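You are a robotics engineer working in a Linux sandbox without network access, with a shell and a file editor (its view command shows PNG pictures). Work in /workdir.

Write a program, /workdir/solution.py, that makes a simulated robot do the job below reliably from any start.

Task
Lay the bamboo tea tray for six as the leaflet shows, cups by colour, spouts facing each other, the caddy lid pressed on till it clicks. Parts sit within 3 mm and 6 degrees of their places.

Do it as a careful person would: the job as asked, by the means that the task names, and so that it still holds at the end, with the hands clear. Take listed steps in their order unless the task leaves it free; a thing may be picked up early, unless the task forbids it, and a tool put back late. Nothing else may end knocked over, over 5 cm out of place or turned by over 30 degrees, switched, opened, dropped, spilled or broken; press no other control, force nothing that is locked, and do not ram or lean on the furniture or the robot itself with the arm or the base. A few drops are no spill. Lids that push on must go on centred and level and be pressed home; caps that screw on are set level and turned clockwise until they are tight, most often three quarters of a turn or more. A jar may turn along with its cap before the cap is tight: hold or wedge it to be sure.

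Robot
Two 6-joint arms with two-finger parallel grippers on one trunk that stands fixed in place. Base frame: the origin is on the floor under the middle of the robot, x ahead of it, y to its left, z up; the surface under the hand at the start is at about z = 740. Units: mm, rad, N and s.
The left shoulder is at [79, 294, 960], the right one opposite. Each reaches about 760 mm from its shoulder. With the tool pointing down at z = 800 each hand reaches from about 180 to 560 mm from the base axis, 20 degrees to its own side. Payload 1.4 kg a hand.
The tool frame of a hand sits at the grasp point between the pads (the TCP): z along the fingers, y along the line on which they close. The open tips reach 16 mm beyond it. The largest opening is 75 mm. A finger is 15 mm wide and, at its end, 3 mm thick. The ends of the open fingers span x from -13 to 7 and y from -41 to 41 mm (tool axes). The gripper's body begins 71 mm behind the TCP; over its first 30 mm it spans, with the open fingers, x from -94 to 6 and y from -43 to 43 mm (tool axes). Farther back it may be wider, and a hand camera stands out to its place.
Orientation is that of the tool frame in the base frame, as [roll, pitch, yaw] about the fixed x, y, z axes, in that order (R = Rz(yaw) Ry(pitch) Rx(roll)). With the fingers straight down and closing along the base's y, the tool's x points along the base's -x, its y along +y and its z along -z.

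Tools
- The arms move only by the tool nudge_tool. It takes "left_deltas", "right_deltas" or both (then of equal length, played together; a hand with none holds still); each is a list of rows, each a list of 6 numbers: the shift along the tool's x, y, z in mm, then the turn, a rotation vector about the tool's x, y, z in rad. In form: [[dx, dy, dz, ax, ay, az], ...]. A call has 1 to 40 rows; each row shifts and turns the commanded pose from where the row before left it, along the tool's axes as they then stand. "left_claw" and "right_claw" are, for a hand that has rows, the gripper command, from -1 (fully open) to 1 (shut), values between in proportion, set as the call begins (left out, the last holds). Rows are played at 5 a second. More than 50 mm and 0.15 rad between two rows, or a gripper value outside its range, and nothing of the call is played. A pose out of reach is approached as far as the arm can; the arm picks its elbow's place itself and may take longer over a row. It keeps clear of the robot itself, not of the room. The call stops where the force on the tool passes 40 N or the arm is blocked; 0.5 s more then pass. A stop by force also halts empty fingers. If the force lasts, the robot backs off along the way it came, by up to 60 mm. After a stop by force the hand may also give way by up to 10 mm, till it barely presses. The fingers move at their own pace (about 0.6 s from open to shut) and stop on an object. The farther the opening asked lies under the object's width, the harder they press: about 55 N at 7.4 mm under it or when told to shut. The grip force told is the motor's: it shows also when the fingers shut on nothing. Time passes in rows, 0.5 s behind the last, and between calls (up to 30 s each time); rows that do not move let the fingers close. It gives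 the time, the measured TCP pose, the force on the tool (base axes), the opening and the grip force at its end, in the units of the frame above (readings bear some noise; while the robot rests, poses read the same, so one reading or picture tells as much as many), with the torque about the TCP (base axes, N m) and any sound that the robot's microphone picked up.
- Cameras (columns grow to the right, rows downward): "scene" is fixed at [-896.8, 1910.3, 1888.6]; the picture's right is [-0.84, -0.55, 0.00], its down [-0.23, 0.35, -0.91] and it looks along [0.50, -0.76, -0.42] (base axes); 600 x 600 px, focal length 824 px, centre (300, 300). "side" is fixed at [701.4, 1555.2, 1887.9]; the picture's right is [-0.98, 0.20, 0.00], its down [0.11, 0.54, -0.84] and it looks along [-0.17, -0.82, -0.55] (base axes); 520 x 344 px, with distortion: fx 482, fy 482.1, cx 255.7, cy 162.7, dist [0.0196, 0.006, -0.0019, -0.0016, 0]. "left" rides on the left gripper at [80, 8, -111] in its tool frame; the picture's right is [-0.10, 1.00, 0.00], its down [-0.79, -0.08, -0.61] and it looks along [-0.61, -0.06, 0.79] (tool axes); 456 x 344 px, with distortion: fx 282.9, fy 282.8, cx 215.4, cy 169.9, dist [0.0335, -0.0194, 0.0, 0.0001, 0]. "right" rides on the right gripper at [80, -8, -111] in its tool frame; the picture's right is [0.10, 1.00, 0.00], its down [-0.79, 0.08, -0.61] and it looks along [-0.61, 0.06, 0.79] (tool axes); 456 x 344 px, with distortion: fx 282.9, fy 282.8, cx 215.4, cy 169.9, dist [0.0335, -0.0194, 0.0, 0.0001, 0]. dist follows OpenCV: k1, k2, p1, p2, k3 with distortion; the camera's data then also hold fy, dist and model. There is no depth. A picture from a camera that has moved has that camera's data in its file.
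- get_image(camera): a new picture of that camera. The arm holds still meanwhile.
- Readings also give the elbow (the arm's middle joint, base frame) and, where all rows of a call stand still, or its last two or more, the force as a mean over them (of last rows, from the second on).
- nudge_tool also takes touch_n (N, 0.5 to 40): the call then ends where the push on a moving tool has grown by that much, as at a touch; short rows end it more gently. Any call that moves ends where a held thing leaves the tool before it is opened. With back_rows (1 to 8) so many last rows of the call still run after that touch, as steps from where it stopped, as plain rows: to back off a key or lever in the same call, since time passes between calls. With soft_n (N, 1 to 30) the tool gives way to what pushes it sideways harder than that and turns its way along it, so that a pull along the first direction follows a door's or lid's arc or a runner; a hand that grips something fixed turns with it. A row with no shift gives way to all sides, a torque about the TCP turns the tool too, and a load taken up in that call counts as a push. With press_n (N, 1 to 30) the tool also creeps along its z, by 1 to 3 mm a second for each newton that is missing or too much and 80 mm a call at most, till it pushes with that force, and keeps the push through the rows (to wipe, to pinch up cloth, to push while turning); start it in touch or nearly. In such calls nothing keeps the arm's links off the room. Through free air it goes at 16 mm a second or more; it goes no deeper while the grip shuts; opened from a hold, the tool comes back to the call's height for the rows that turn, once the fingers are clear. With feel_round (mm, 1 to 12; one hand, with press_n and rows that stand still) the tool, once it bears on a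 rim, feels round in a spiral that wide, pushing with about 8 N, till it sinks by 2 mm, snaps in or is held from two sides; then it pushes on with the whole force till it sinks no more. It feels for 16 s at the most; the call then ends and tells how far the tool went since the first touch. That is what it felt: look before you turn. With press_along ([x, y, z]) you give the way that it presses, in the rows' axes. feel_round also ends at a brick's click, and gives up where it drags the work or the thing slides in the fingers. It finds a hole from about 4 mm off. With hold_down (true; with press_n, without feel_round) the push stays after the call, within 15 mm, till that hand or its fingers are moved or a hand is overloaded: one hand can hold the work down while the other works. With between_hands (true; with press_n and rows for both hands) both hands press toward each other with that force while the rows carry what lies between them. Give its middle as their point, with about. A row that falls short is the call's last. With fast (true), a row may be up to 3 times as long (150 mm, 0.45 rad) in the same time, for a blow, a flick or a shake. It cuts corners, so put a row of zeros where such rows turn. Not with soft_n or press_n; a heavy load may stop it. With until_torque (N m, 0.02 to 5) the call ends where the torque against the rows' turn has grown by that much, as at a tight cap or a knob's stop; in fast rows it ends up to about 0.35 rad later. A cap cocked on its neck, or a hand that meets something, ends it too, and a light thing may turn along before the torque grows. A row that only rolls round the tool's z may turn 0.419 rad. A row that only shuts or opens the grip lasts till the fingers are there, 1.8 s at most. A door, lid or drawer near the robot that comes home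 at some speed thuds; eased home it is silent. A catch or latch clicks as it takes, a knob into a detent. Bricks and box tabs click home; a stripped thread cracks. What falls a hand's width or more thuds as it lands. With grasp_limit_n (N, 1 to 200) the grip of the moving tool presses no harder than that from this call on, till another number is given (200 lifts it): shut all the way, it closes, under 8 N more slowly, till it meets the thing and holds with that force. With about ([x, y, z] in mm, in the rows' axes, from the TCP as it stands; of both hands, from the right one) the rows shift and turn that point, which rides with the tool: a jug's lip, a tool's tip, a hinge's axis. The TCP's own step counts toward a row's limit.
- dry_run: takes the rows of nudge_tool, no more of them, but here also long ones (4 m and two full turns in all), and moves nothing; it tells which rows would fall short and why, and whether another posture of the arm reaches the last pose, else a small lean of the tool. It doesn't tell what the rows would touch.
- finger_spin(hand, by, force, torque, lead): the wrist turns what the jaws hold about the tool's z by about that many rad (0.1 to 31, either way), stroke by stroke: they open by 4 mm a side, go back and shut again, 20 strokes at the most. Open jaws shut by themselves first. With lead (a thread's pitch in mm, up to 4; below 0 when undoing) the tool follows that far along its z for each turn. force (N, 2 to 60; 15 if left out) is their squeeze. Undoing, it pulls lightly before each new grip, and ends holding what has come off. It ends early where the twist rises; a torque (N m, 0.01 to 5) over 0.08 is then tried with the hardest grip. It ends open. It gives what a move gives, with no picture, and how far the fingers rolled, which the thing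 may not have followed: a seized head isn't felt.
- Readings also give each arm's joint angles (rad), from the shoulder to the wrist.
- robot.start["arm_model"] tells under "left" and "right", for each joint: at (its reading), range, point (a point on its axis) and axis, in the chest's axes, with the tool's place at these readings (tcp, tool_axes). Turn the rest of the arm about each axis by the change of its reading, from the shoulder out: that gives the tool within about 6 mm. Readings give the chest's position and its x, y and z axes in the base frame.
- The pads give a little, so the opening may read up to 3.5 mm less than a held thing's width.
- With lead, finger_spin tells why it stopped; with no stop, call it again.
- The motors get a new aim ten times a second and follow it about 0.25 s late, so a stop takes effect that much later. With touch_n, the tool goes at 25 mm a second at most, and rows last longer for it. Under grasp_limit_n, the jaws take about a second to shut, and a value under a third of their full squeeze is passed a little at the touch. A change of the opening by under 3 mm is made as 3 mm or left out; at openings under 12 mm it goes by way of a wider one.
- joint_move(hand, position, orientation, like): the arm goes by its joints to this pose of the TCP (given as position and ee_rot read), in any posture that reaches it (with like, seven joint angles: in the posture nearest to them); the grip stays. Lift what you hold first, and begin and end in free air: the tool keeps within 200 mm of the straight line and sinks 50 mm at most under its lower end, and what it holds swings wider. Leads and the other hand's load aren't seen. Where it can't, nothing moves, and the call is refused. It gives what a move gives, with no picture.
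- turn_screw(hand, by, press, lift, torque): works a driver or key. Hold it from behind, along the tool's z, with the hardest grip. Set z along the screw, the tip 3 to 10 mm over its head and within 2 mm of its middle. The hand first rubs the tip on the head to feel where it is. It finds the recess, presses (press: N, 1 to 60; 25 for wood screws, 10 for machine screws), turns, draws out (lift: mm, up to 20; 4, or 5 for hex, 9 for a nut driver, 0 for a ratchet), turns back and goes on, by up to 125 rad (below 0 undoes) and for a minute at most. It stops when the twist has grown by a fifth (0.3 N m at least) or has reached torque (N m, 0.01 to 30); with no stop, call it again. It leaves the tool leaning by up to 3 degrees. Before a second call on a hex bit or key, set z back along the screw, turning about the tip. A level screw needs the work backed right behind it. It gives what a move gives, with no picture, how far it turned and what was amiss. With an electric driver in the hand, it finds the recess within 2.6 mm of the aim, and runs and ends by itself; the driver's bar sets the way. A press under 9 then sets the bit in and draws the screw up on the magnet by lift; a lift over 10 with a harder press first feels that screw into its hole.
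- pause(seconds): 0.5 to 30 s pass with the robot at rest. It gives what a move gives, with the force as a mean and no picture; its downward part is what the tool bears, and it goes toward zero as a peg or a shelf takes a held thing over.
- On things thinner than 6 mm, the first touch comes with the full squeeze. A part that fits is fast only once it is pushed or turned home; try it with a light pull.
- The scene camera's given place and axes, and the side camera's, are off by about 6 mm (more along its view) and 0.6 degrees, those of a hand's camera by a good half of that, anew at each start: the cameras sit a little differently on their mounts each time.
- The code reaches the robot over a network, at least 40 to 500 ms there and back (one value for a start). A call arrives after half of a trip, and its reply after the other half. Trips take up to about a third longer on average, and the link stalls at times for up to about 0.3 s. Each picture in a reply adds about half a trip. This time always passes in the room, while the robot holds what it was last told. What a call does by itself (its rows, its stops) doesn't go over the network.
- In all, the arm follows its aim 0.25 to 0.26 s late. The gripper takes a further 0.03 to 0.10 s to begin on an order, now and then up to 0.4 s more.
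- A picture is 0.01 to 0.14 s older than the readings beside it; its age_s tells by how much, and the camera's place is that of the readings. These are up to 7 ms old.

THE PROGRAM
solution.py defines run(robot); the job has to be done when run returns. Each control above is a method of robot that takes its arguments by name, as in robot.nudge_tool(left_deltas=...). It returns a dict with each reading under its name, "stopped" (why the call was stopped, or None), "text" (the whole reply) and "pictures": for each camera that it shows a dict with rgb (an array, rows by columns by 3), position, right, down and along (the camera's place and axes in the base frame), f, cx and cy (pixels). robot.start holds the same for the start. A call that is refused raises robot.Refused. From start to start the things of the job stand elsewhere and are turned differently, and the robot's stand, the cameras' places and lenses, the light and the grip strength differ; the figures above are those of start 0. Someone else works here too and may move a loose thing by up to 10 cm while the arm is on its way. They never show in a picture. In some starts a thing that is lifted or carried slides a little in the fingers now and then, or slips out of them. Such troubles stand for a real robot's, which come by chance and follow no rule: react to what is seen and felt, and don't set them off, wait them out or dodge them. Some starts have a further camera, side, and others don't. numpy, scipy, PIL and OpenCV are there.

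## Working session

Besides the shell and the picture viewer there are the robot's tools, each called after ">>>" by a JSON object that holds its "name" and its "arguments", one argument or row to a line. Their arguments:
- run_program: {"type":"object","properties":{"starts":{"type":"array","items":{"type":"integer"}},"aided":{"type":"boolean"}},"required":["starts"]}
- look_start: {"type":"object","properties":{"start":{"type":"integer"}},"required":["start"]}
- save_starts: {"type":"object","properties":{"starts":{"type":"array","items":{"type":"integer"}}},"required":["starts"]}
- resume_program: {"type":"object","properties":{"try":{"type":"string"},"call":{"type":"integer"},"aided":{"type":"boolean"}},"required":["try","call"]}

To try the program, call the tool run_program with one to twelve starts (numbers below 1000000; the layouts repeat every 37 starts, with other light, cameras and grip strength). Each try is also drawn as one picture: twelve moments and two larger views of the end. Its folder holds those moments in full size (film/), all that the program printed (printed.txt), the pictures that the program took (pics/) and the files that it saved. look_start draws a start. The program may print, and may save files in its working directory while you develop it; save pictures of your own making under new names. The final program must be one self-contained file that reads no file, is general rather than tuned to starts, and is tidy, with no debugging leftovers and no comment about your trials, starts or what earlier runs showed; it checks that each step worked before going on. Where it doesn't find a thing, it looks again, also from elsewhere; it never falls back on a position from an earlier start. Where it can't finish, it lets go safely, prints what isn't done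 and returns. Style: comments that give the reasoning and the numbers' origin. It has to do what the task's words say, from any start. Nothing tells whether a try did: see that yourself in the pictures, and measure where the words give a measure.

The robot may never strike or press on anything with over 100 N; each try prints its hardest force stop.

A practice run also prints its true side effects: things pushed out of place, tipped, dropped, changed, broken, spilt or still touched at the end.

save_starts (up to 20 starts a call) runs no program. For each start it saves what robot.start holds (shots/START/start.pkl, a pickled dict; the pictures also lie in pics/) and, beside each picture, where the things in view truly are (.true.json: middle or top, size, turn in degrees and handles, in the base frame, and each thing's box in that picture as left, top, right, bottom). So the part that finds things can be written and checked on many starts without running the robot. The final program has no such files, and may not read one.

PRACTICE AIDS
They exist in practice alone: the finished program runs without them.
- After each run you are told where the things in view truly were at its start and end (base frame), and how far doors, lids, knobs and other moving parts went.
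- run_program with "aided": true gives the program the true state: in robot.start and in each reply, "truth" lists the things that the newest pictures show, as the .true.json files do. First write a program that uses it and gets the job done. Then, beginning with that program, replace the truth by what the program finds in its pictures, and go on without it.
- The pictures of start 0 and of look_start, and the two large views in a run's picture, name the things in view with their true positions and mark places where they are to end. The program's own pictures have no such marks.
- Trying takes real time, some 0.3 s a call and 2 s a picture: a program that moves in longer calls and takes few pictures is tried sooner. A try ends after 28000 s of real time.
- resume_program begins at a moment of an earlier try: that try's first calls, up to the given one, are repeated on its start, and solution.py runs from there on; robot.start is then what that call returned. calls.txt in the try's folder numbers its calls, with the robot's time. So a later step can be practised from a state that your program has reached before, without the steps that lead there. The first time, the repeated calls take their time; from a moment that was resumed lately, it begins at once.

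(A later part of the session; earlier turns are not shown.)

```bash
cd /workdir; cat src/70_watching.py
```

```text
# ---------------------------------------------------------------------------
# Keeping track: the first survey, a look before each step, and the search for what has gone.
# ---------------------------------------------------------------------------

# Views for the left arm (place, heading, tilt, opening), mirrored for the right one. The first show the
# tray from differing postures, the others the table beside it; shut fingers hide other strips than open ones.
SURVEY = [((300, 140, 965), -0.55, 0.05, 75), ((340, -30, 900), -0.25, 0.3, 75), ((440, 130, 920), -1.3, 0.1, 75),
          ((520, 190, 915), 0.9, 0.2, 13), ((480, 290, 920), 0.0, 0.25, 13), ((320, 320, 970), 0.0, 0.05, 13),
          ((310, 190, 960), 1.25, 0.0, 13), ((430, 370, 930), 0.0, 0.1, 75), ((250, 370, 950), 0.0, -0.1, 75)]
# Places whose wide views cover the table, in the order of a round.
ROUND = [(x, y * sign, TABLE) for sign in (1, -1) for x, y in
         ((300, 200), (300, 420), (480, 440), (650, 400), (620, 200), (450, 220), (450 + 150 * sign, 0))]
# Ways to look at a place, the best first: the hand's tilt, and by what factor it then stands farther off.
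OUTLOOKS = (0.2, 1), (0, 1), (0.45, 1.1), (0.55, 1.45), (0.7, 1.8), (-0.25, 1)
CLOSE, WIDE = 260.0, 370.0  # distances of the camera; even from close by the fingertips are above all things
# The arms work lower down than they were calibrated, where their model errs by some mm more.
AT_WORK = Picture.SLACK * [1, 1, 1, 1.5, 1.5, 1.5, 30, 15, 15]


def viewpoints(room, arm, place, distance):
    """Poses from which this hand sees a place from sides well apart, each with a rank (0 is best)."""
    bearing, columns, found = math.atan2(*(place - arm.base)[1::-1]), room.columns(), []
    # The line of sight passes short of the fingertips, or of what they hold.
    slant, distance = (0.24, distance + 60) if arm.holds else (0.44, distance)
    eye = distance * np.array([math.sin(slant), 0, -math.cos(slant)])
    for turn in (0, 0.8, -0.8, 0.4, -0.4, 1.2, -1.2, 1.6, -1.6):
        for rank, (tilt, farther) in enumerate(OUTLOOKS):
            frame = tool_pose(place, bearing + turn, tilt)
            tool = frame @ pose(farther * eye - arm.told_mount[:3, 3])
            if (all(abs(wrap(heading_of(tool) - heading_of(other))) > 0.6 for _, other in found)
                    and sight_past_platform(apply(frame, eye), place) > 5 and arm.reaches(tool)
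                    and room.clearance(arm, tool, OPENING, columns, held=arm.holds) > 15):
                found.append((rank + 2 * bool(arm.holds), tool))
    return found


class Watcher:
    """Knows where everything is, and moves the hands about among it."""

    def __init__(self, robot):
        self.robot, self.arms = robot, [Arm(robot, "left"), Arm(robot, "right")]
        self.room = None
        self.lost = []  # parts that have gone and are yet to be searched for: their names and last places

    def picture(self, arm):
        return Picture(arm, self.robot.get_image(camera=arm.name)["pictures"][arm.name])

    def survey(self):
        """Calibrate both arms and find the tray and the parts; False if the pictures don't agree."""
        self.room, pictures, trays = None, [], []
        views = {arm: [self.picture(arm)] for arm in self.arms}
        self.arms[1].glide(self.arms[1].park)
        for arm in self.arms:
            for (x, y, z), heading, tilt, width in SURVEY:
                arm.glide(tool_pose([x, y * arm.sign, z], heading * arm.sign, tilt), claw=claw_for(width))
                views[arm].append(self.picture(arm))
            arm.glide(arm.park)
            calibrate_mount(arm, views[arm])
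            trays.append(calibrate_joints(arm, views[arm]))
            pictures += views[arm]
        if any(seen is None for seen in trays) or flat_distance(*trays) > 25:
            return False
        # Each arm's errors are bent until it sees the tray midway between the two findings.
        common = upright((trays[0][:3, 3] + trays[1][:3, 3]) / 2, yaw_of(blend(*trays, 0.5)))
        tray = Thing("tray", Tray())
        for arm, seen in zip(self.arms, trays):
            tray.put(seen, (0.1, 0.1, 0.1, 0.0005, 0.0005, 0.0005))
            offset = inverse(seen) @ common
            tray.error.mean = np.concatenate([offset[:3, 3], turn_of(offset[:3, :3])])
            fit(views[arm], [tray], [tray.error, arm.joint_error] + [one.slack for one in views[arm]], (6, 6, 4, 3))
            calibrate_colour(arm, views[arm], tray)
        tray.put(common, TRAY_SPREAD)
        self.room = Room(tray)
        self.adjust(pictures, FINE)
        # A tray that was moved meanwhile leaves some pictures at odds with the rest.
        if any(total > 100 and found < PRESENT * total for found, total in (support([one], tray) for one in pictures)):
            return False
        self.room.measure(pictures)
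        for _ in range(2):
            if self.find_missing(pictures):
                self.adjust(pictures, COARSE[2:])
        for thing in self.room.things:
            if not thing.tray:
                thing.put(thing.pose(), TRAY_SEEN if thing is tray else SEEN)
        self.lost = [(name, None) for name, count in self.missing().items() for _ in range(count)]
        return True

    def adjust(self, pictures, reaches):
        """Fit all things and both arms' errors to all pictures at once."""
        things = self.room.things
        unknowns = [thing.error for thing in things] + [picture.slack for picture in pictures]
        unknowns += [error for arm in self.arms for error in (arm.joint_error, arm.mount_error)]
        fit(pictures, things, unknowns, reaches, things, fingers=True)

    def missing(self):
        counts = {name: kind.count - len(self.room.named(name)) for name, kind in KINDS.items()}
        return {name: count for name, count in counts.items() if count}

    def brush_places(self):
        """Little of the brush differs from the table in colour, so it is looked for in its stand first."""
        return [shifted(stand.pose(), 5 * UP) for stand in self.room.named("brush stand") if "brush" in self.missing()]

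    def find_missing(self, pictures):
        """Add the missing parts that these pictures show standing on the table, and return them."""
        room, known = self.room, len(self.room.things)
        wanted = {name: count for name, count in self.missing().items() if name != "brush"}
        room.things += find_parts(pictures, wanted, room) if wanted else []
        for place in self.brush_places():
            brush = Thing("brush", BRUSH, place, (1.5, 1.5, 0.5, 0.04, 0.04, 0.1))
            views = best_views(pictures, brush, room.things)
            fit(views, [brush], [brush.error], FINE, room.things)
            if borne_out(views, brush, room.things) > 0.3:
                room.things.append(brush)
        return room.things[known:]

    def look(self, arm, focus=None, judging=True):
        """Take a picture and bring up to date where the hand is, how it holds its part, and all in view.

        Only the `focus` is followed if it has moved by more than a few mm. Other things are
        then put in doubt, unless not `judging` because an unknown thing may be hiding them."""
        picture, scene, tray, held = self.picture(arm), self.room.things, self.room.tray, arm.holds
        slack, verdicts = picture.slack, {}
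        slack.value, slack.spread = arm.local_error.copy(), AT_WORK
        if held:
            verdicts[held] = borne_out([picture], held, scene) > SURE or refit_held(picture, held, scene)
        in_view = [thing for thing in scene if not thing.hand and len(picture.outline(thing, scene)[0]) >= 12]
        fit([picture], in_view, [slack], COARSE[1:], scene)
        if np.linalg.norm((picture.tool() - arm.tool())[:3, 3]) > 9:  # more than the arm errs by: a thing has moved
            slack.value = arm.local_error.copy()
        if focus:
            spread = np.maximum(focus.error.spread, ON_TABLE if lean_of(focus.pose()) < FALLEN else 0)
            verdicts[focus] = refit([picture], focus, scene, spread, [pose()] + [pose(6 * way) for way in circle(4)])
        in_view = [thing for thing in in_view + [held] if thing and verdicts.get(thing, True)]
        before = {thing: thing.error.value.copy() for thing in in_view}
        fit([picture], in_view, [slack] + [thing.error for thing in in_view], FINE, scene)
        arm.local_error = slack.value
        for thing in in_view:
            found, total = support([picture], thing, scene)
            judged = judging and thing.name in KINDS and math.dist(picture.camera()[:3, 3], thing.pose()[:3, 3]) < 400
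            if found < ABSENT * total:
                thing.error.value = before[thing]
            if ((judged or thing is tray) and thing.false_alarms < 3
                    and total >= 40 and not ABSENT * total < found < PRESENT * total):
                verdicts.setdefault(thing, found > PRESENT * total)
        tray.doubted = not verdicts.pop(tray, not tray.doubted)
        for thing, there in verdicts.items():
            if not (thing.tray and tray.doubted):
                thing.doubted = not there
        return picture

    def check(self, arm, focus=None, base=None):
        """Look, and break off the step if something is not where it was.

        With a part in the hand, only that part, the tray and the `base` that it is to go on matter."""
        self.look(arm, focus)
        if arm.holds and arm.holds.doubted:
            arm.grip(0)
            self.went(arm, True)
        for thing in (arm.holds, self.room.tray, base) if arm.holds else self.room.things:
            if thing and thing.doubted:
                raise Trouble("the " + thing.name + " is not where it was")

    def travel(self, arm, goal, width=None):
        """Park the other arm and move this one to a pose, setting the opening of its empty fingers."""
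        for other in self.arms:
            if other is not arm and flat_distance(other.tool(), other.park) > 25:
                self.drive(other, other.park)
        self.drive(arm, goal, width)

    def drive(self, arm, goal, width=None):
        if flat_distance(arm.tool(), goal) > 60:
            arm.local_error = np.zeros(9)  # it held for the old posture only
        options = {} if width is None or arm.holds else {"claw": claw_for(width)}
        width = max(arm.width, width) if options else arm.width
        self.went(arm, arm.steer(route(self.room, arm, goal, width), **options))

    def went(self, arm, completed):
        """Check a move: that the part is still in the fingers, and that nothing stopped the arm."""
        part = arm.holds
        if part and not completed:
            arm.grip(0)  # gives empty fingers the time to shut
        if part and arm.width < KINDS[part.name].width / 3:
            there = part.pose()
            fall = max(part.shape.lowest(there) - self.room.top_under(there[:3, 3]), 0)
            self.room.settle(part, shifted(there, -fall * UP), LET_GO)
            arm.holds, part.doubted = None, True
            raise Trouble("the " + part.name + " slipped out of the fingers")
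        if not completed:
            raise Trouble("the " + arm.name + " arm was stopped")

    def views_of(self, place, distance, count=1, judging=True):
        """Look at a place from up to so many sides, with the hand that sees it best."""
        place = np.maximum(place, [-np.inf, -np.inf, TABLE + 25])
        options = {arm: viewpoints(self.room, arm, place, distance)[:count] for arm in self.arms}
        arm = max(self.arms, key=lambda arm: (sum(10 - rank for rank, _ in options[arm]), arm.sign * place[1]))
        pictures = []
        for _, tool in options[arm]:
            with contextlib.suppress(Trouble):  # a view that can't be reached is done without
                self.travel(arm, tool, OPENING)
                pictures.append(self.look(arm, judging=judging))
        return pictures

    def relocate_tray(self):
        """Find the tray anew; what lies on it has gone along."""
        tray, before = self.room.tray, self.room.tray.pose()
        for offset in np.vstack([ORIGIN, 80 * circle(4)]):
            for picture in self.views_of(before[:3, 3] + offset, WIDE):
                picture.slack.value, picture.arm.local_error = np.zeros(9), np.zeros(9)
                guesses = [pose()] + [inverse(tray.pose()) @ guess for guess in tray_guesses(picture, 3)]
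                if refit([picture], tray, self.room.things, TRAY_SPREAD, guesses):
                    tray.false_alarms += flat_distance(before, tray.pose()) < 5
                    tray.doubted = False
                    return
        raise Trouble("the tray can't be found")

    def examine(self, part):
        """Look at a part from three sides and note how it stands or lies; False if it isn't there."""
        room, known, before = self.room, self.room.things, part.pose()
        room.things = [thing for thing in known if thing is not part]
        pictures = self.views_of(apply(before, part.shape.middle), CLOSE, 3, judging=False)
        if room.tray.doubted:
            room.things = known
            raise Trouble("the tray is not where it was")
        evidence = locate(pictures, part, room) if pictures else 0.0
        there, spread = part.pose(), LYING
        moved = math.dist(there[:3, 3], before[:3, 3])
        # The leaflet's print can mimic over half of an outline, so a new place needs more evidence.
        if (evidence < (PRESENT if part in known and moved < 8 else 0.63)
                or any(math.dist(other.pose()[:3, 3], there[:3, 3]) < 8 for other in room.named(part.name))):
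            return False
        for level in (TABLE, TABLE + Tray.FLOOR, TABLE + Tray.DECK):
            if abs(there[2, 3] - level) < 2.9 and lean_of(there) * part.shape.ball < 2.5:
                there, spread = upright([*apply(there, part.shape.middle)[:2], level], yaw_of(there)), SEEN
        room.settle(part, there, spread)
        room.things.append(part)
        part.doubted = False
        part.false_alarms += moved < 3
        return True

    def search(self, name, last_place=None):
        """Look for a missing part, round its last place first and then all over the table; True if it is found."""
        room, kind, pictures, tried = self.room, KINDS[name], [], []
        if name == "brush" and any(self.examine(Thing(name, BRUSH, place, LET_GO)) for place in self.brush_places()):
            return True
        places = ROUND if last_place is None else [*last_place + 90 * circle(4), *ROUND]
        for number, place in enumerate(places, 1):
            pictures += self.views_of(place, WIDE)
            for score, point in sightings(pictures, name, room, room.area())[:5] if pictures else []:
                # Faint traces of the colour are followed up only when nothing better has turned up.
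                if (score > 0.3 or number == len(places)) and all(math.dist(point[:2], one) > 30 for one in tried):
                    tried.append(point[:2])
                    if self.examine(Thing(name, kind.shape, resting_poses(kind, point, room)[0], LET_GO)):
                        return True
        return False

    def clear_doubts(self):
        """Find out about all that is in doubt, from the bottom up, and then search for what has gone."""
        room = self.room
        for _ in range(30):
            doubted = [thing for thing in room.standing() if thing.doubted]
            if room.tray.doubted:
                self.relocate_tray()
            elif doubted:
                part = min(doubted, key=lambda thing: thing.pose()[2, 3])
                last_place = part.pose()[:3, 3]
                if not self.examine(part):
                    self.lost.append((part.name, last_place))
            elif self.lost:
                if self.lost[-1][0] in self.missing():
                    self.search(*self.lost[-1])
                self.lost.pop()
            else:
                return
```

```bash
cd /workdir; cat src/80_handling.py src/90_job.py
```

```text
# ---------------------------------------------------------------------------
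# Handling: taking a part, setting it down or into its seat, pressing the caddy's lid home.
# ---------------------------------------------------------------------------

SQUEEZE = 35  # N; ample for the heaviest part, and still gentle to the thin ones
OVERSHOOT = 2.0  # a part is lowered this much too far, which the soft arm turns into under 1 N
HOP_HEIGHT = 4.5  # over a seat's mouth; the arm scatters by 1.2 mm in height
NEAR_ENOUGH = 2.4  # the task's 3 mm, less what a picture may err by
FINGERTIPS = np.array([2.0, 0.0, 16.6])


class Seat:
    """Where a part belongs: a place on the tray, or a height in the part of the seat `under` it.

    The part goes in by `depth` and has `play` to each side."""

    def __init__(self, tray, name, place, depth, play, under=None, yaw=0.0):
        self.tray, self.name, self.rest, self.under = tray, name, upright(place, yaw), under
        self.depth, self.play = depth, play
        self.part, self.tries = None, 0

    def base(self):
        return self.under and self.under.part

    def nominal(self):
        return (self.under.nominal() if self.under else self.tray.pose()) @ self.rest

    def pose(self):
        return self.base().pose() @ self.rest if self.base() else self.nominal()

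    def askew(self, part):
        """By how much a part with a spout is turned from its direction."""
        return abs(yaw_of(inverse(self.nominal()) @ part.pose())) if part.shape.tubes else 0.0

    def takes(self, part, leniency=1.0):
        """Whether the part is down in this seat, within the task's 3 mm and 6 degrees."""
        there, place = part.pose(), self.pose()
        errors = [flat_distance(there, place) / 2.8, abs(there[2, 3] - place[2, 3]) / min(self.depth / 2, 3.5),
                  lean_of(there) / 0.11, self.askew(part) / 0.09]
        return part.name == self.name and not part.hand and max(errors) < leniency

    def blocked_by(self, part):
        """Whether this part lies in the seat or too close to it."""
        place, columns = self.pose(), part.shape.columns(part.pose())
        apart = np.hypot(*(columns[:, :2] - place[:2, 3]).T) - columns[:, 3] - KINDS[self.name].shape.radius
        return bool(((apart < 12) & (columns[:, 2] > place[2, 3])).any())

    def aim(self, misses, heading):
        """How far off the seat's middle, as the pictures show it, to aim the part's foot.

        At first only by enough that errors don't add up in a stack. After `misses`, at which the part met the rim,
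        it is where the part is likeliest to enter: pictures err more along the camera's heading than across it."""
        if not misses:
            back = (self.nominal() - self.pose())[:3, 3] * [1, 1, 0]
            length = np.linalg.norm(back) + 1e-9
            return back / length * np.clip(length + self.play - NEAR_ENOUGH, 0, self.play) / 2
        errors = np.mgrid[-3:3.1:0.3, -3:3.1:0.3, :1].reshape(3, -1).T
        places = errors @ rot([0, 0, heading]).T

        def enters(offset, blur):
            return 1 / (1 + np.exp((np.hypot(*(places - offset).T[:2]) - self.play) / blur))

        odds = (1 + ((errors / [0.7, 0.4, 1]) ** 2).sum(1) / 4) ** -3
        for miss in misses:
            odds *= 1.02 - enters(miss, 0.15)
        return max(places, key=lambda place: odds @ enters(place, 0.3))


class Handler(Watcher):
    def __init__(self, robot):
        super().__init__(robot)
        self.failed = []  # (part, move) of moves that have not worked

    def give_up(self, part, move, reason):
        """A part in doubt is looked at closely, or else set down and taken anew."""
        self.failed.append((part, move))
        part.doubted = True
        raise Trouble(reason)

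    @contextlib.contextmanager
    def then_rising(self, arm):
        """However the work down there ends, the hand goes straight up from it, slowly at first."""
        try:
            yield
        finally:
            start = arm.aim()
            top = raised(arm, start, start[2, 3] + HOVER)
            self.went(arm, arm.steer([arm.reading_for(blend(start, top, share))
                                      for share in (0.05, 0.14, 0.3, 0.52, 0.78, 0.95, 1)]))

    def home_in(self, arm, point, place):
        """Bring a point of the tool frame to a place in free air, as the readings tell it."""
        for _ in range(3):
            self.went(arm, arm.hop(point, place))
            if math.dist(apply(arm.tool(), point)[:2], place[:2]) < 1.5:
                break

    def lower(self, arm, point, level, stride=4.0):
        """Lower a point of the tool frame to a level for as long as it follows; returns its height over that.

        The force readings are too rough to tell a touch. The command gets at most
        `stride` ahead of the point instead, which presses with a third of a newton for each mm."""
        height, lag = apply(arm.tool(), point)[2] - level, 0.0
        while height > 0.8 and lag < 0.68 * stride:
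            drop = min(stride - lag, max(0.75 * height, min(height, 3)))
            self.went(arm, arm.step(point, -drop))
            sunk = height - (apply(arm.tool(), point)[2] - level)
            height, lag = height - sunk, drop - sunk + lag * (sunk < 0.7 * drop)
        return height

    def pick(self, part, move):
        arm, kind, planned = move.arm, KINDS[part.name], part.pose()
        pads = (kind.tips + 5) * UP
        self.travel(arm, raised(arm, move.grasp, move.grasp[2, 3] + hover_for(kind)), opening_for(kind))
        self.check(arm, part)
        shift = apply(part.pose(), pads) - apply(planned, pads)
        if np.linalg.norm(shift) > 6 or (part.shape.tubes and abs(yaw_of(inverse(planned) @ part.pose())) > 0.12):
            raise Trouble("the " + part.name + " has been moved")
        grasp = shifted(move.grasp, shift)
        clear = part.shape.columns(part.pose())[:, 2].max() + 3 - apply(grasp, FINGERTIPS)[2]
        with self.then_rising(arm):
            self.home_in(arm, ORIGIN, grasp[:3, 3] + clear * UP)
            if self.lower(arm, ORIGIN, grasp[2, 3], 12) > 4:
                self.give_up(part, move, "a finger has met something")
            arm.grip(0, grasp_limit_n=SQUEEZE)
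            if abs(arm.width - kind.width) > 6:
                arm.grip(opening_for(kind))
                self.give_up(part, move, "the fingers have missed the " + part.name)
            # Shutting has centred the part between the pads and laid it along them.
            tool, there = arm.tool(), part.pose()
            across, axis, middle = tool[:3, 1], there[:3, 2], apply(there, pads)
            there = about(middle, (axis @ across) * np.cross(across, axis)) @ there
            part.move(shifted(there, ((tool[:3, 3] - middle) @ across) * across), IN_HAND, hand=arm)
            arm.holds, part.false_alarms = part, 0
            for either in self.arms:
                either.clicked = False

    def approach(self, arm, tool, height):
        """Glide to a height above this pose, unless the way the part now sits in the fingers rules it out."""
        part, above = arm.holds, shifted(tool, height * UP)
        columns = obstacles(self.room, part, part.pose(tool), with_tubes=False)
        if (not arm.reaches(tool, -0.04) or not arm.reaches(above, -0.04)
                or self.room.clearance(arm, shifted(tool, 2 * UP), arm.width, columns, low=True) < 0):
            raise Trouble("the " + part.name + " has shifted in the fingers")
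        self.went(arm, arm.glide(above, 15))

    def let_go(self, arm):
        part, arm.holds = arm.holds, None
        self.room.settle(part, part.pose(), LET_GO)
        arm.grip(min(OPENING, arm.width + 12))

    def verify(self, arm, part, place, play):
        """Look whether a part stands at its place, and put it in doubt if not.

        One picture hardly tells how far off a slim part is, so the test is whether
        it shows the part at the place about as well as in the pose that fits best."""
        picture = self.look(arm, part)
        scene, lean = [thing for thing in self.room.things if thing is not part], 0.005 * part.shape.height / part.shape.radius
        standing = Thing(part.name, part.shape, upright(place, yaw_of(part.pose())), (play / 2, play / 2, 0.8, lean, lean, 0.03))
        fit([picture], [standing], [standing.error], (6,) + FINE, scene)
        part.doubted |= borne_out([picture], standing, scene) < 0.8 * borne_out([picture], part, scene)
        if not part.doubted:
            self.room.settle(part, standing.pose(), SEEN)

    def set_down(self, part, move):
        """Set the held part down on a free spot; by feel alone if it isn't clear how it sits in the fingers."""
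        arm = move.arm
        self.travel(arm, shifted(holding(part, move.spot, move.heading, move.lean), APPROACH * UP))
        self.look(arm)
        if self.room.tray.doubted:
            raise Trouble("the tray is not where it was")
        tool, doubt = holding(part, move.spot, move.heading, move.lean), 20 * part.doubted
        self.approach(arm, tool, APPROACH + doubt)
        with self.then_rising(arm):
            if self.lower(arm, ORIGIN, tool[2, 3] - OVERSHOOT) > OVERSHOOT + 6 + doubt:
                self.give_up(part, move, "something is in the way of the " + part.name)
            self.let_go(arm)
        if move.lean or doubt:
            part.doubted = True
        else:
            self.verify(arm, part, [*part.pose()[:2, 3], move.spot[2, 3]], 6)
            there = part.pose()
            part.doubted |= abs(there[2, 3] - move.spot[2, 3]) > 3
            self.room.settle(part, upright([*there[:2, 3], move.spot[2, 3]], yaw_of(there)), SEEN)

    def line_up(self, arm, seat, heading, aim):
        """Hop until a picture shows the held part straight and just over the seat's mouth."""
        part = arm.holds
        for attempt in range(12):
            mouth, patience = shifted(seat.pose(), aim + seat.depth * UP), 1 + attempt / 8
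            height = part.pose()[2, 3] - mouth[2, 3]
            straight = max(lean_of(part.pose()) / 0.025, seat.askew(part) / 0.035) < patience
            if attempt and height > HOP_HEIGHT + 7:
                self.lost += [(name, mouth[:3, 3]) for name in self.missing()]
                raise Trouble("something is in the way of the " + part.name)
            if attempt and straight and flat_distance(part.pose(), mouth) < max(0.6, 0.45 * seat.play) + 0.1 * (attempt - 1):
                break
            if part.shape.tubes:
                heading = yaw_of(seat.nominal()) + heading_of(grip_on(part))
            if not straight or height > APPROACH:
                self.approach(arm, holding(part, shifted(seat.pose(), aim), heading), seat.depth + APPROACH)
                self.check(arm, base=seat.base())
            self.went(arm, arm.hop(arm.foot(), seat.pose()[:3, 3] + aim + (seat.depth + HOP_HEIGHT) * UP))
            self.check(arm, base=seat.base())

    def insert(self, part, move, seat):
        """Lower the held part into its seat and let go; where it meets the rim, it is lifted and aimed anew."""
        arm, misses = move.arm, []
        down = min(seat.depth / 2, 12)  # in a deep seat the fingertips may meet the rim sooner
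        spared = np.clip(seat.depth - 7.5, -OVERSHOOT, 2)  # a part that is well inside needn't be lowered all the way
        self.travel(arm, shifted(holding(part, seat.pose(), move.heading), (seat.depth + APPROACH) * UP))
        self.check(arm, base=seat.base())
        with self.then_rising(arm):
            for attempt in range(7):
                self.line_up(arm, seat, move.heading, seat.aim(misses, move.heading))
                level = seat.pose()[2, 3] + spared
                if down < self.lower(arm, arm.foot(), level) + spared < seat.depth - 4:
                    self.lower(arm, arm.foot(), level, 10)  # it is well inside, and only rubs
                self.check(arm, base=seat.base())
                offset = (part.pose() - seat.pose())[:3, 3]
                near = flat_distance(part.pose(), seat.nominal()) < NEAR_ENOUGH + 0.25 * attempt
                if arm.clicked or (offset[2] < down and near and seat.askew(part) < 0.06):
                    self.let_go(arm)
                    break
                if offset[2] > down:
                    misses.append(offset)
                self.went(arm, arm.step(arm.foot(), seat.depth + 10 - offset[2]))
            else:
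                self.give_up(part, move, "the " + part.name + " does not go into its seat")
        self.verify(arm, part, seat.pose()[:3, 3], seat.play)
        part.doubted |= not seat.takes(part)

    def press(self, seat):
        """Push on the lid's middle with the shut fingertips, step by step harder; True if it has clicked."""
        lid = seat.part
        costs = {arm: grasp_costs(self.room, arm, lid, lid.pose()) for arm in self.arms}
        move = cheapest(best_move(arm, lid, cost, cost, lid.pose()) for arm, cost in costs.items())
        arm = move.arm

        def top(height):
            return apply(lid.pose(), lid.shape.height * UP) + height * UP

        self.travel(arm, pose(top(30), move.grasp[:3, :3]) @ pose(-FINGERTIPS), 0)
        self.check(arm, lid)
        with self.then_rising(arm):
            self.home_in(arm, FINGERTIPS, top(6))
            self.lower(arm, FINGERTIPS, top(-3)[2])
            for force in range(4, 33, 4):  # push fits take up to 30 N
                # The catch may take early, even while the lid is set on; a firm push after that brings it home.
                home = force >= 16 and any(either.clicked for either in self.arms)
                completed = arm.push(FINGERTIPS, force)
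                if home or not completed:
                    break
            if completed:
                arm.push(FINGERTIPS, force / 2)
                arm.push(FINGERTIPS, 0)
        lid.doubted = not any(either.clicked for either in self.arms)
        return not lid.doubted


# ---------------------------------------------------------------------------
# The job, in the leaflet's order.
# ---------------------------------------------------------------------------

LID_TRAVEL = 1.5  # the caddy's lid rests this much higher until it has clicked
TRIES = 14  # moves for the sake of one seat before it is passed over
SETBACKS = 40  # troubles in all before the job is given up


def leaflet_seats(tray):
    """The seats in the order of the steps. Heights, depths and plays follow from the parts' shapes."""
    seat, sunk = functools.partial(Seat, tray), Tray.DECK - Tray.FLOOR
    recesses = [(x, y, Tray.FLOOR) for x, y, _ in Tray.RECESSES]
    teapot = seat("teapot", recesses[0], sunk, 2.2)
    infuser = seat("infuser", 19.5 * UP, 42.4, 2.0, teapot)
    teapot_lid = seat("teapot lid", 38 * UP, 6.3, 2.1, infuser)
    pitcher = seat("pitcher", recesses[1], sunk, 1.9, yaw=math.pi)  # its spout faces the teapot's
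    strainer = seat("strainer", 49 * UP, 9, 2.0, pitcher)
    caddy = seat("caddy", recesses[2], sunk, 1.45)
    caddy_lid = seat("caddy lid", (54 + LID_TRAVEL) * UP, 9.8 - LID_TRAVEL, 1.0, caddy)
    brush = seat("brush", (*Tray.HOLDER, Tray.FLOOR), 21.1, 0.85)
    stands = [seat("stand", recess, sunk, 1.75) for recess in recesses[3:]]
    colours = "green", "white", "blue", "blue", "green", "white"  # the middle row, then the near one, from the left
    cups = [seat(colour + " cup", 11.2 * UP, 4.8, 2.3, stand) for colour, stand in zip(colours, stands)]
    return [teapot, infuser, teapot_lid, pitcher, strainer, caddy, caddy_lid, brush, *stands, *cups]


class Job(Handler):
    def __init__(self, robot):
        super().__init__(robot)
        self.seats, self.clicked, self.setbacks = [], False, 0

    def loose_parts(self):
        """The parts that are not in a seat yet; the brush's stand is no part of the set and stays where it is."""
        seated = [seat.part for seat in self.seats]
        return [thing for thing in self.room.things[2:] if thing not in seated and thing.name != "brush stand"]

    def pick_costs(self, part):
        """For each arm, the costs of taking the part; one that is held stays in that grasp."""
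        if part.hand:
            costs = np.full((len(TILTS), len(HEADINGS)), np.inf)
            costs[:, np.cos(HEADINGS - heading_of(grip_on(part))).argmax()] = 0
            return {part.hand: costs}
        costs = {arm: grasp_costs(self.room, arm, part, part.pose()) for arm in self.arms}
        for move in [move for other, move in self.failed if other is part and move.grasp is not None]:
            costs[move.arm] += 1.5 * (np.cos(HEADINGS + yaw_of(part.pose()) - heading_of(move.grasp)) > 0.9)
        return costs

    def put_costs(self, seat):
        """For each arm, the costs of holding a part in the seat; stretched beyond 520 mm it steers less finely."""
        part, place = Thing(seat.name, KINDS[seat.name].shape), seat.pose()
        return {arm: grasp_costs(self.room, arm, part, place, seat.depth)
                + max(0, flat_distance(place, pose(arm.base)) - 520) ** 2 / 8000 / seat.play for arm in self.arms}

    def choose(self, seat):
        """A part for this seat, such that the other seats of its kind can be served too; None if there is none."""
        parts = [part for part in self.loose_parts() if part.name == seat.name]
        parts = [part for part in parts if part.tray] or parts
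        if len(parts) < 2:
            return next(iter(parts), None)
        others = [other for other in self.seats if other.name == seat.name and not other.part and other is not seat]
        seats, costs = [seat] + others[:len(parts) - 1], {}
        puts = {one: self.put_costs(one) for one in seats}
        for part in parts:
            picks = self.pick_costs(part) if lean_of(part.pose()) < FALLEN else {}
            for one in seats:
                move = cheapest(best_move(arm, part, cost, puts[one][arm], one.pose()) for arm, cost in picks.items())
                costs[part, one] = min(move.cost, 2 * AWKWARD) * (1.01 if one is seat else 1)  # the awkward ones last
        return min(itertools.permutations(parts, len(seats)), key=lambda order: sum(map(costs.get, zip(order, seats))))[0]

    def plan(self, part, seat=None):
        """The next move for bringing a part to a seat, or only out of the way; its cost is infinite if there is none."""
        room = self.room
        if not part.hand and lean_of(part.pose()) > FALLEN:
            return righting_move(room, self.arms, part, part.pose())
        picks, puts, move = self.pick_costs(part), self.put_costs(seat) if seat else {}, Move(np.inf)
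        if seat and not part.doubted:
            direct = {part.hand: held_costs(room, part, seat.pose(), seat.depth)} if part.hand else puts
            move = cheapest(best_move(arm, part, cost, direct[arm], seat.pose()) for arm, cost in picks.items())
        if move.cost > AWKWARD:
            spots = [spot for spot in free_spots(room, part, on_deck=bool(seat))
                     if all(old.spot is None or flat_distance(spot, old.spot) > 50 for _, old in self.failed)]
            for lean in leans_for(part.shape) if part.hand and move.cost == np.inf else [0.0]:
                move = cheapest([move, laying_move(room, part, spots, lean) if abs(lean) > 1
                                 else by_way_of_spot(room, part, spots, picks, puts, lean)])
                if move.cost < np.inf:
                    break
        return Move(np.inf) if seat and not part.hand and move.cost > DEAD_END else move

    def serve(self, seat):
        """Make one move for this seat's sake; False if there is none to make."""
        loose = self.loose_parts()
        blockers = [part for part in loose if not part.hand and seat.blocked_by(part)]
        part = next((part for part in loose if part.hand), None)
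        if not part:
            part = blockers[0] if blockers else self.choose(seat)
            if not part:
                return seat.name in self.missing() and self.search(seat.name)
            # Whatever lies on it comes off first.
            part = max((other for other in loose if overlap(other, part)),
                       key=lambda other: apply(other.pose(), other.shape.middle)[2])
        move = self.plan(part, seat if part.name == seat.name and set(blockers) <= {part} else None)
        if move.cost == np.inf:
            return False
        if not part.hand:
            self.pick(part, move)
        if move.spot is not None:
            self.set_down(part, move)
        elif move.heading is not None:
            self.insert(part, move, seat)
        return True

    def take_stock(self):
        """Clear up all doubts, and note which seats are filled."""
        self.clear_doubts()
        for seat in self.seats:
            supported = seat.base() or not seat.under
            if seat.part and not (supported and seat.part in self.room.things and seat.takes(seat.part, 1.25)):
                seat.part = None
                self.clicked &= seat.name != "caddy lid"
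            for part in self.loose_parts() if supported and not seat.part else []:
                if seat.takes(part):
                    seat.part, there = part, part.pose()
                    self.room.settle(part, shifted(there, (seat.pose() - there)[2, 3] * UP), SEEN)

    def undone(self):
        return [seat for seat in self.seats if not seat.part or (seat.name == "caddy lid" and not self.clicked)]

    def work(self):
        """Fill the seats in their order, looking and planning anew after anything that goes wrong."""
        for seat in self.seats:
            seat.tries = 0
        while self.setbacks < SETBACKS:
            try:
                self.take_stock()
                seats = [seat for seat in self.undone() if seat.tries < TRIES and (seat.base() or not seat.under)]
                if not seats:
                    return
                seat = seats[0]
                seat.tries += 1
                if seat.part and not any(arm.holds for arm in self.arms):
                    self.close_caddy(seat)
                elif not self.serve(seat):
                    seat.tries = TRIES
            except Trouble as trouble:
                self.setbacks += 1
                print(f"Trying again, as {trouble}.")

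    def close_caddy(self, seat):
        seat.tries += 3
        self.clicked = self.press(seat)
        if self.clicked:
            self.room.settle(seat.part, shifted(seat.part.pose(), -LID_TRAVEL * UP), SEEN)

    def empty_hands(self):
        """Set down what a hand still holds: on a free spot, or failing that on whatever is under it."""
        for arm in self.arms:
            for _ in range(3):
                with contextlib.suppress(Trouble):
                    if arm.holds and (move := self.plan(arm.holds)).cost < np.inf:
                        self.set_down(arm.holds, move)
            if arm.holds:
                with contextlib.suppress(Trouble), self.then_rising(arm):
                    arm.holds.doubted = True
                    self.lower(arm, arm.foot(), TABLE - OVERSHOOT, 8)
                    self.let_go(arm)

    def inspect(self):
        """Look the tray over, quarter by quarter."""
        for x, y in ((-80, 70), (-60, -60), (60, -60), (80, 70)):
            self.views_of(apply(self.room.tray.pose(), [x, y, 45]), CLOSE)
        self.take_stock()

    def do(self):
        if not any(self.survey() for _ in range(3)):
            print("Not done: the tray was not found.")
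            return
        self.seats = leaflet_seats(self.room.tray)
        for _ in range(3):
            self.work()
            self.empty_hands()
            with contextlib.suppress(Trouble):
                self.inspect()
            if not self.undone():
                break
        for arm in self.arms:
            with contextlib.suppress(Trouble):
                self.drive(arm, arm.park)
        undone = ["the click of the " * bool(seat.part) + seat.name for seat in self.undone()]
        print("Not done: " + ", ".join(undone) + "." if undone else "The tray is laid.")


def run(robot):
    Job(robot).do()
```

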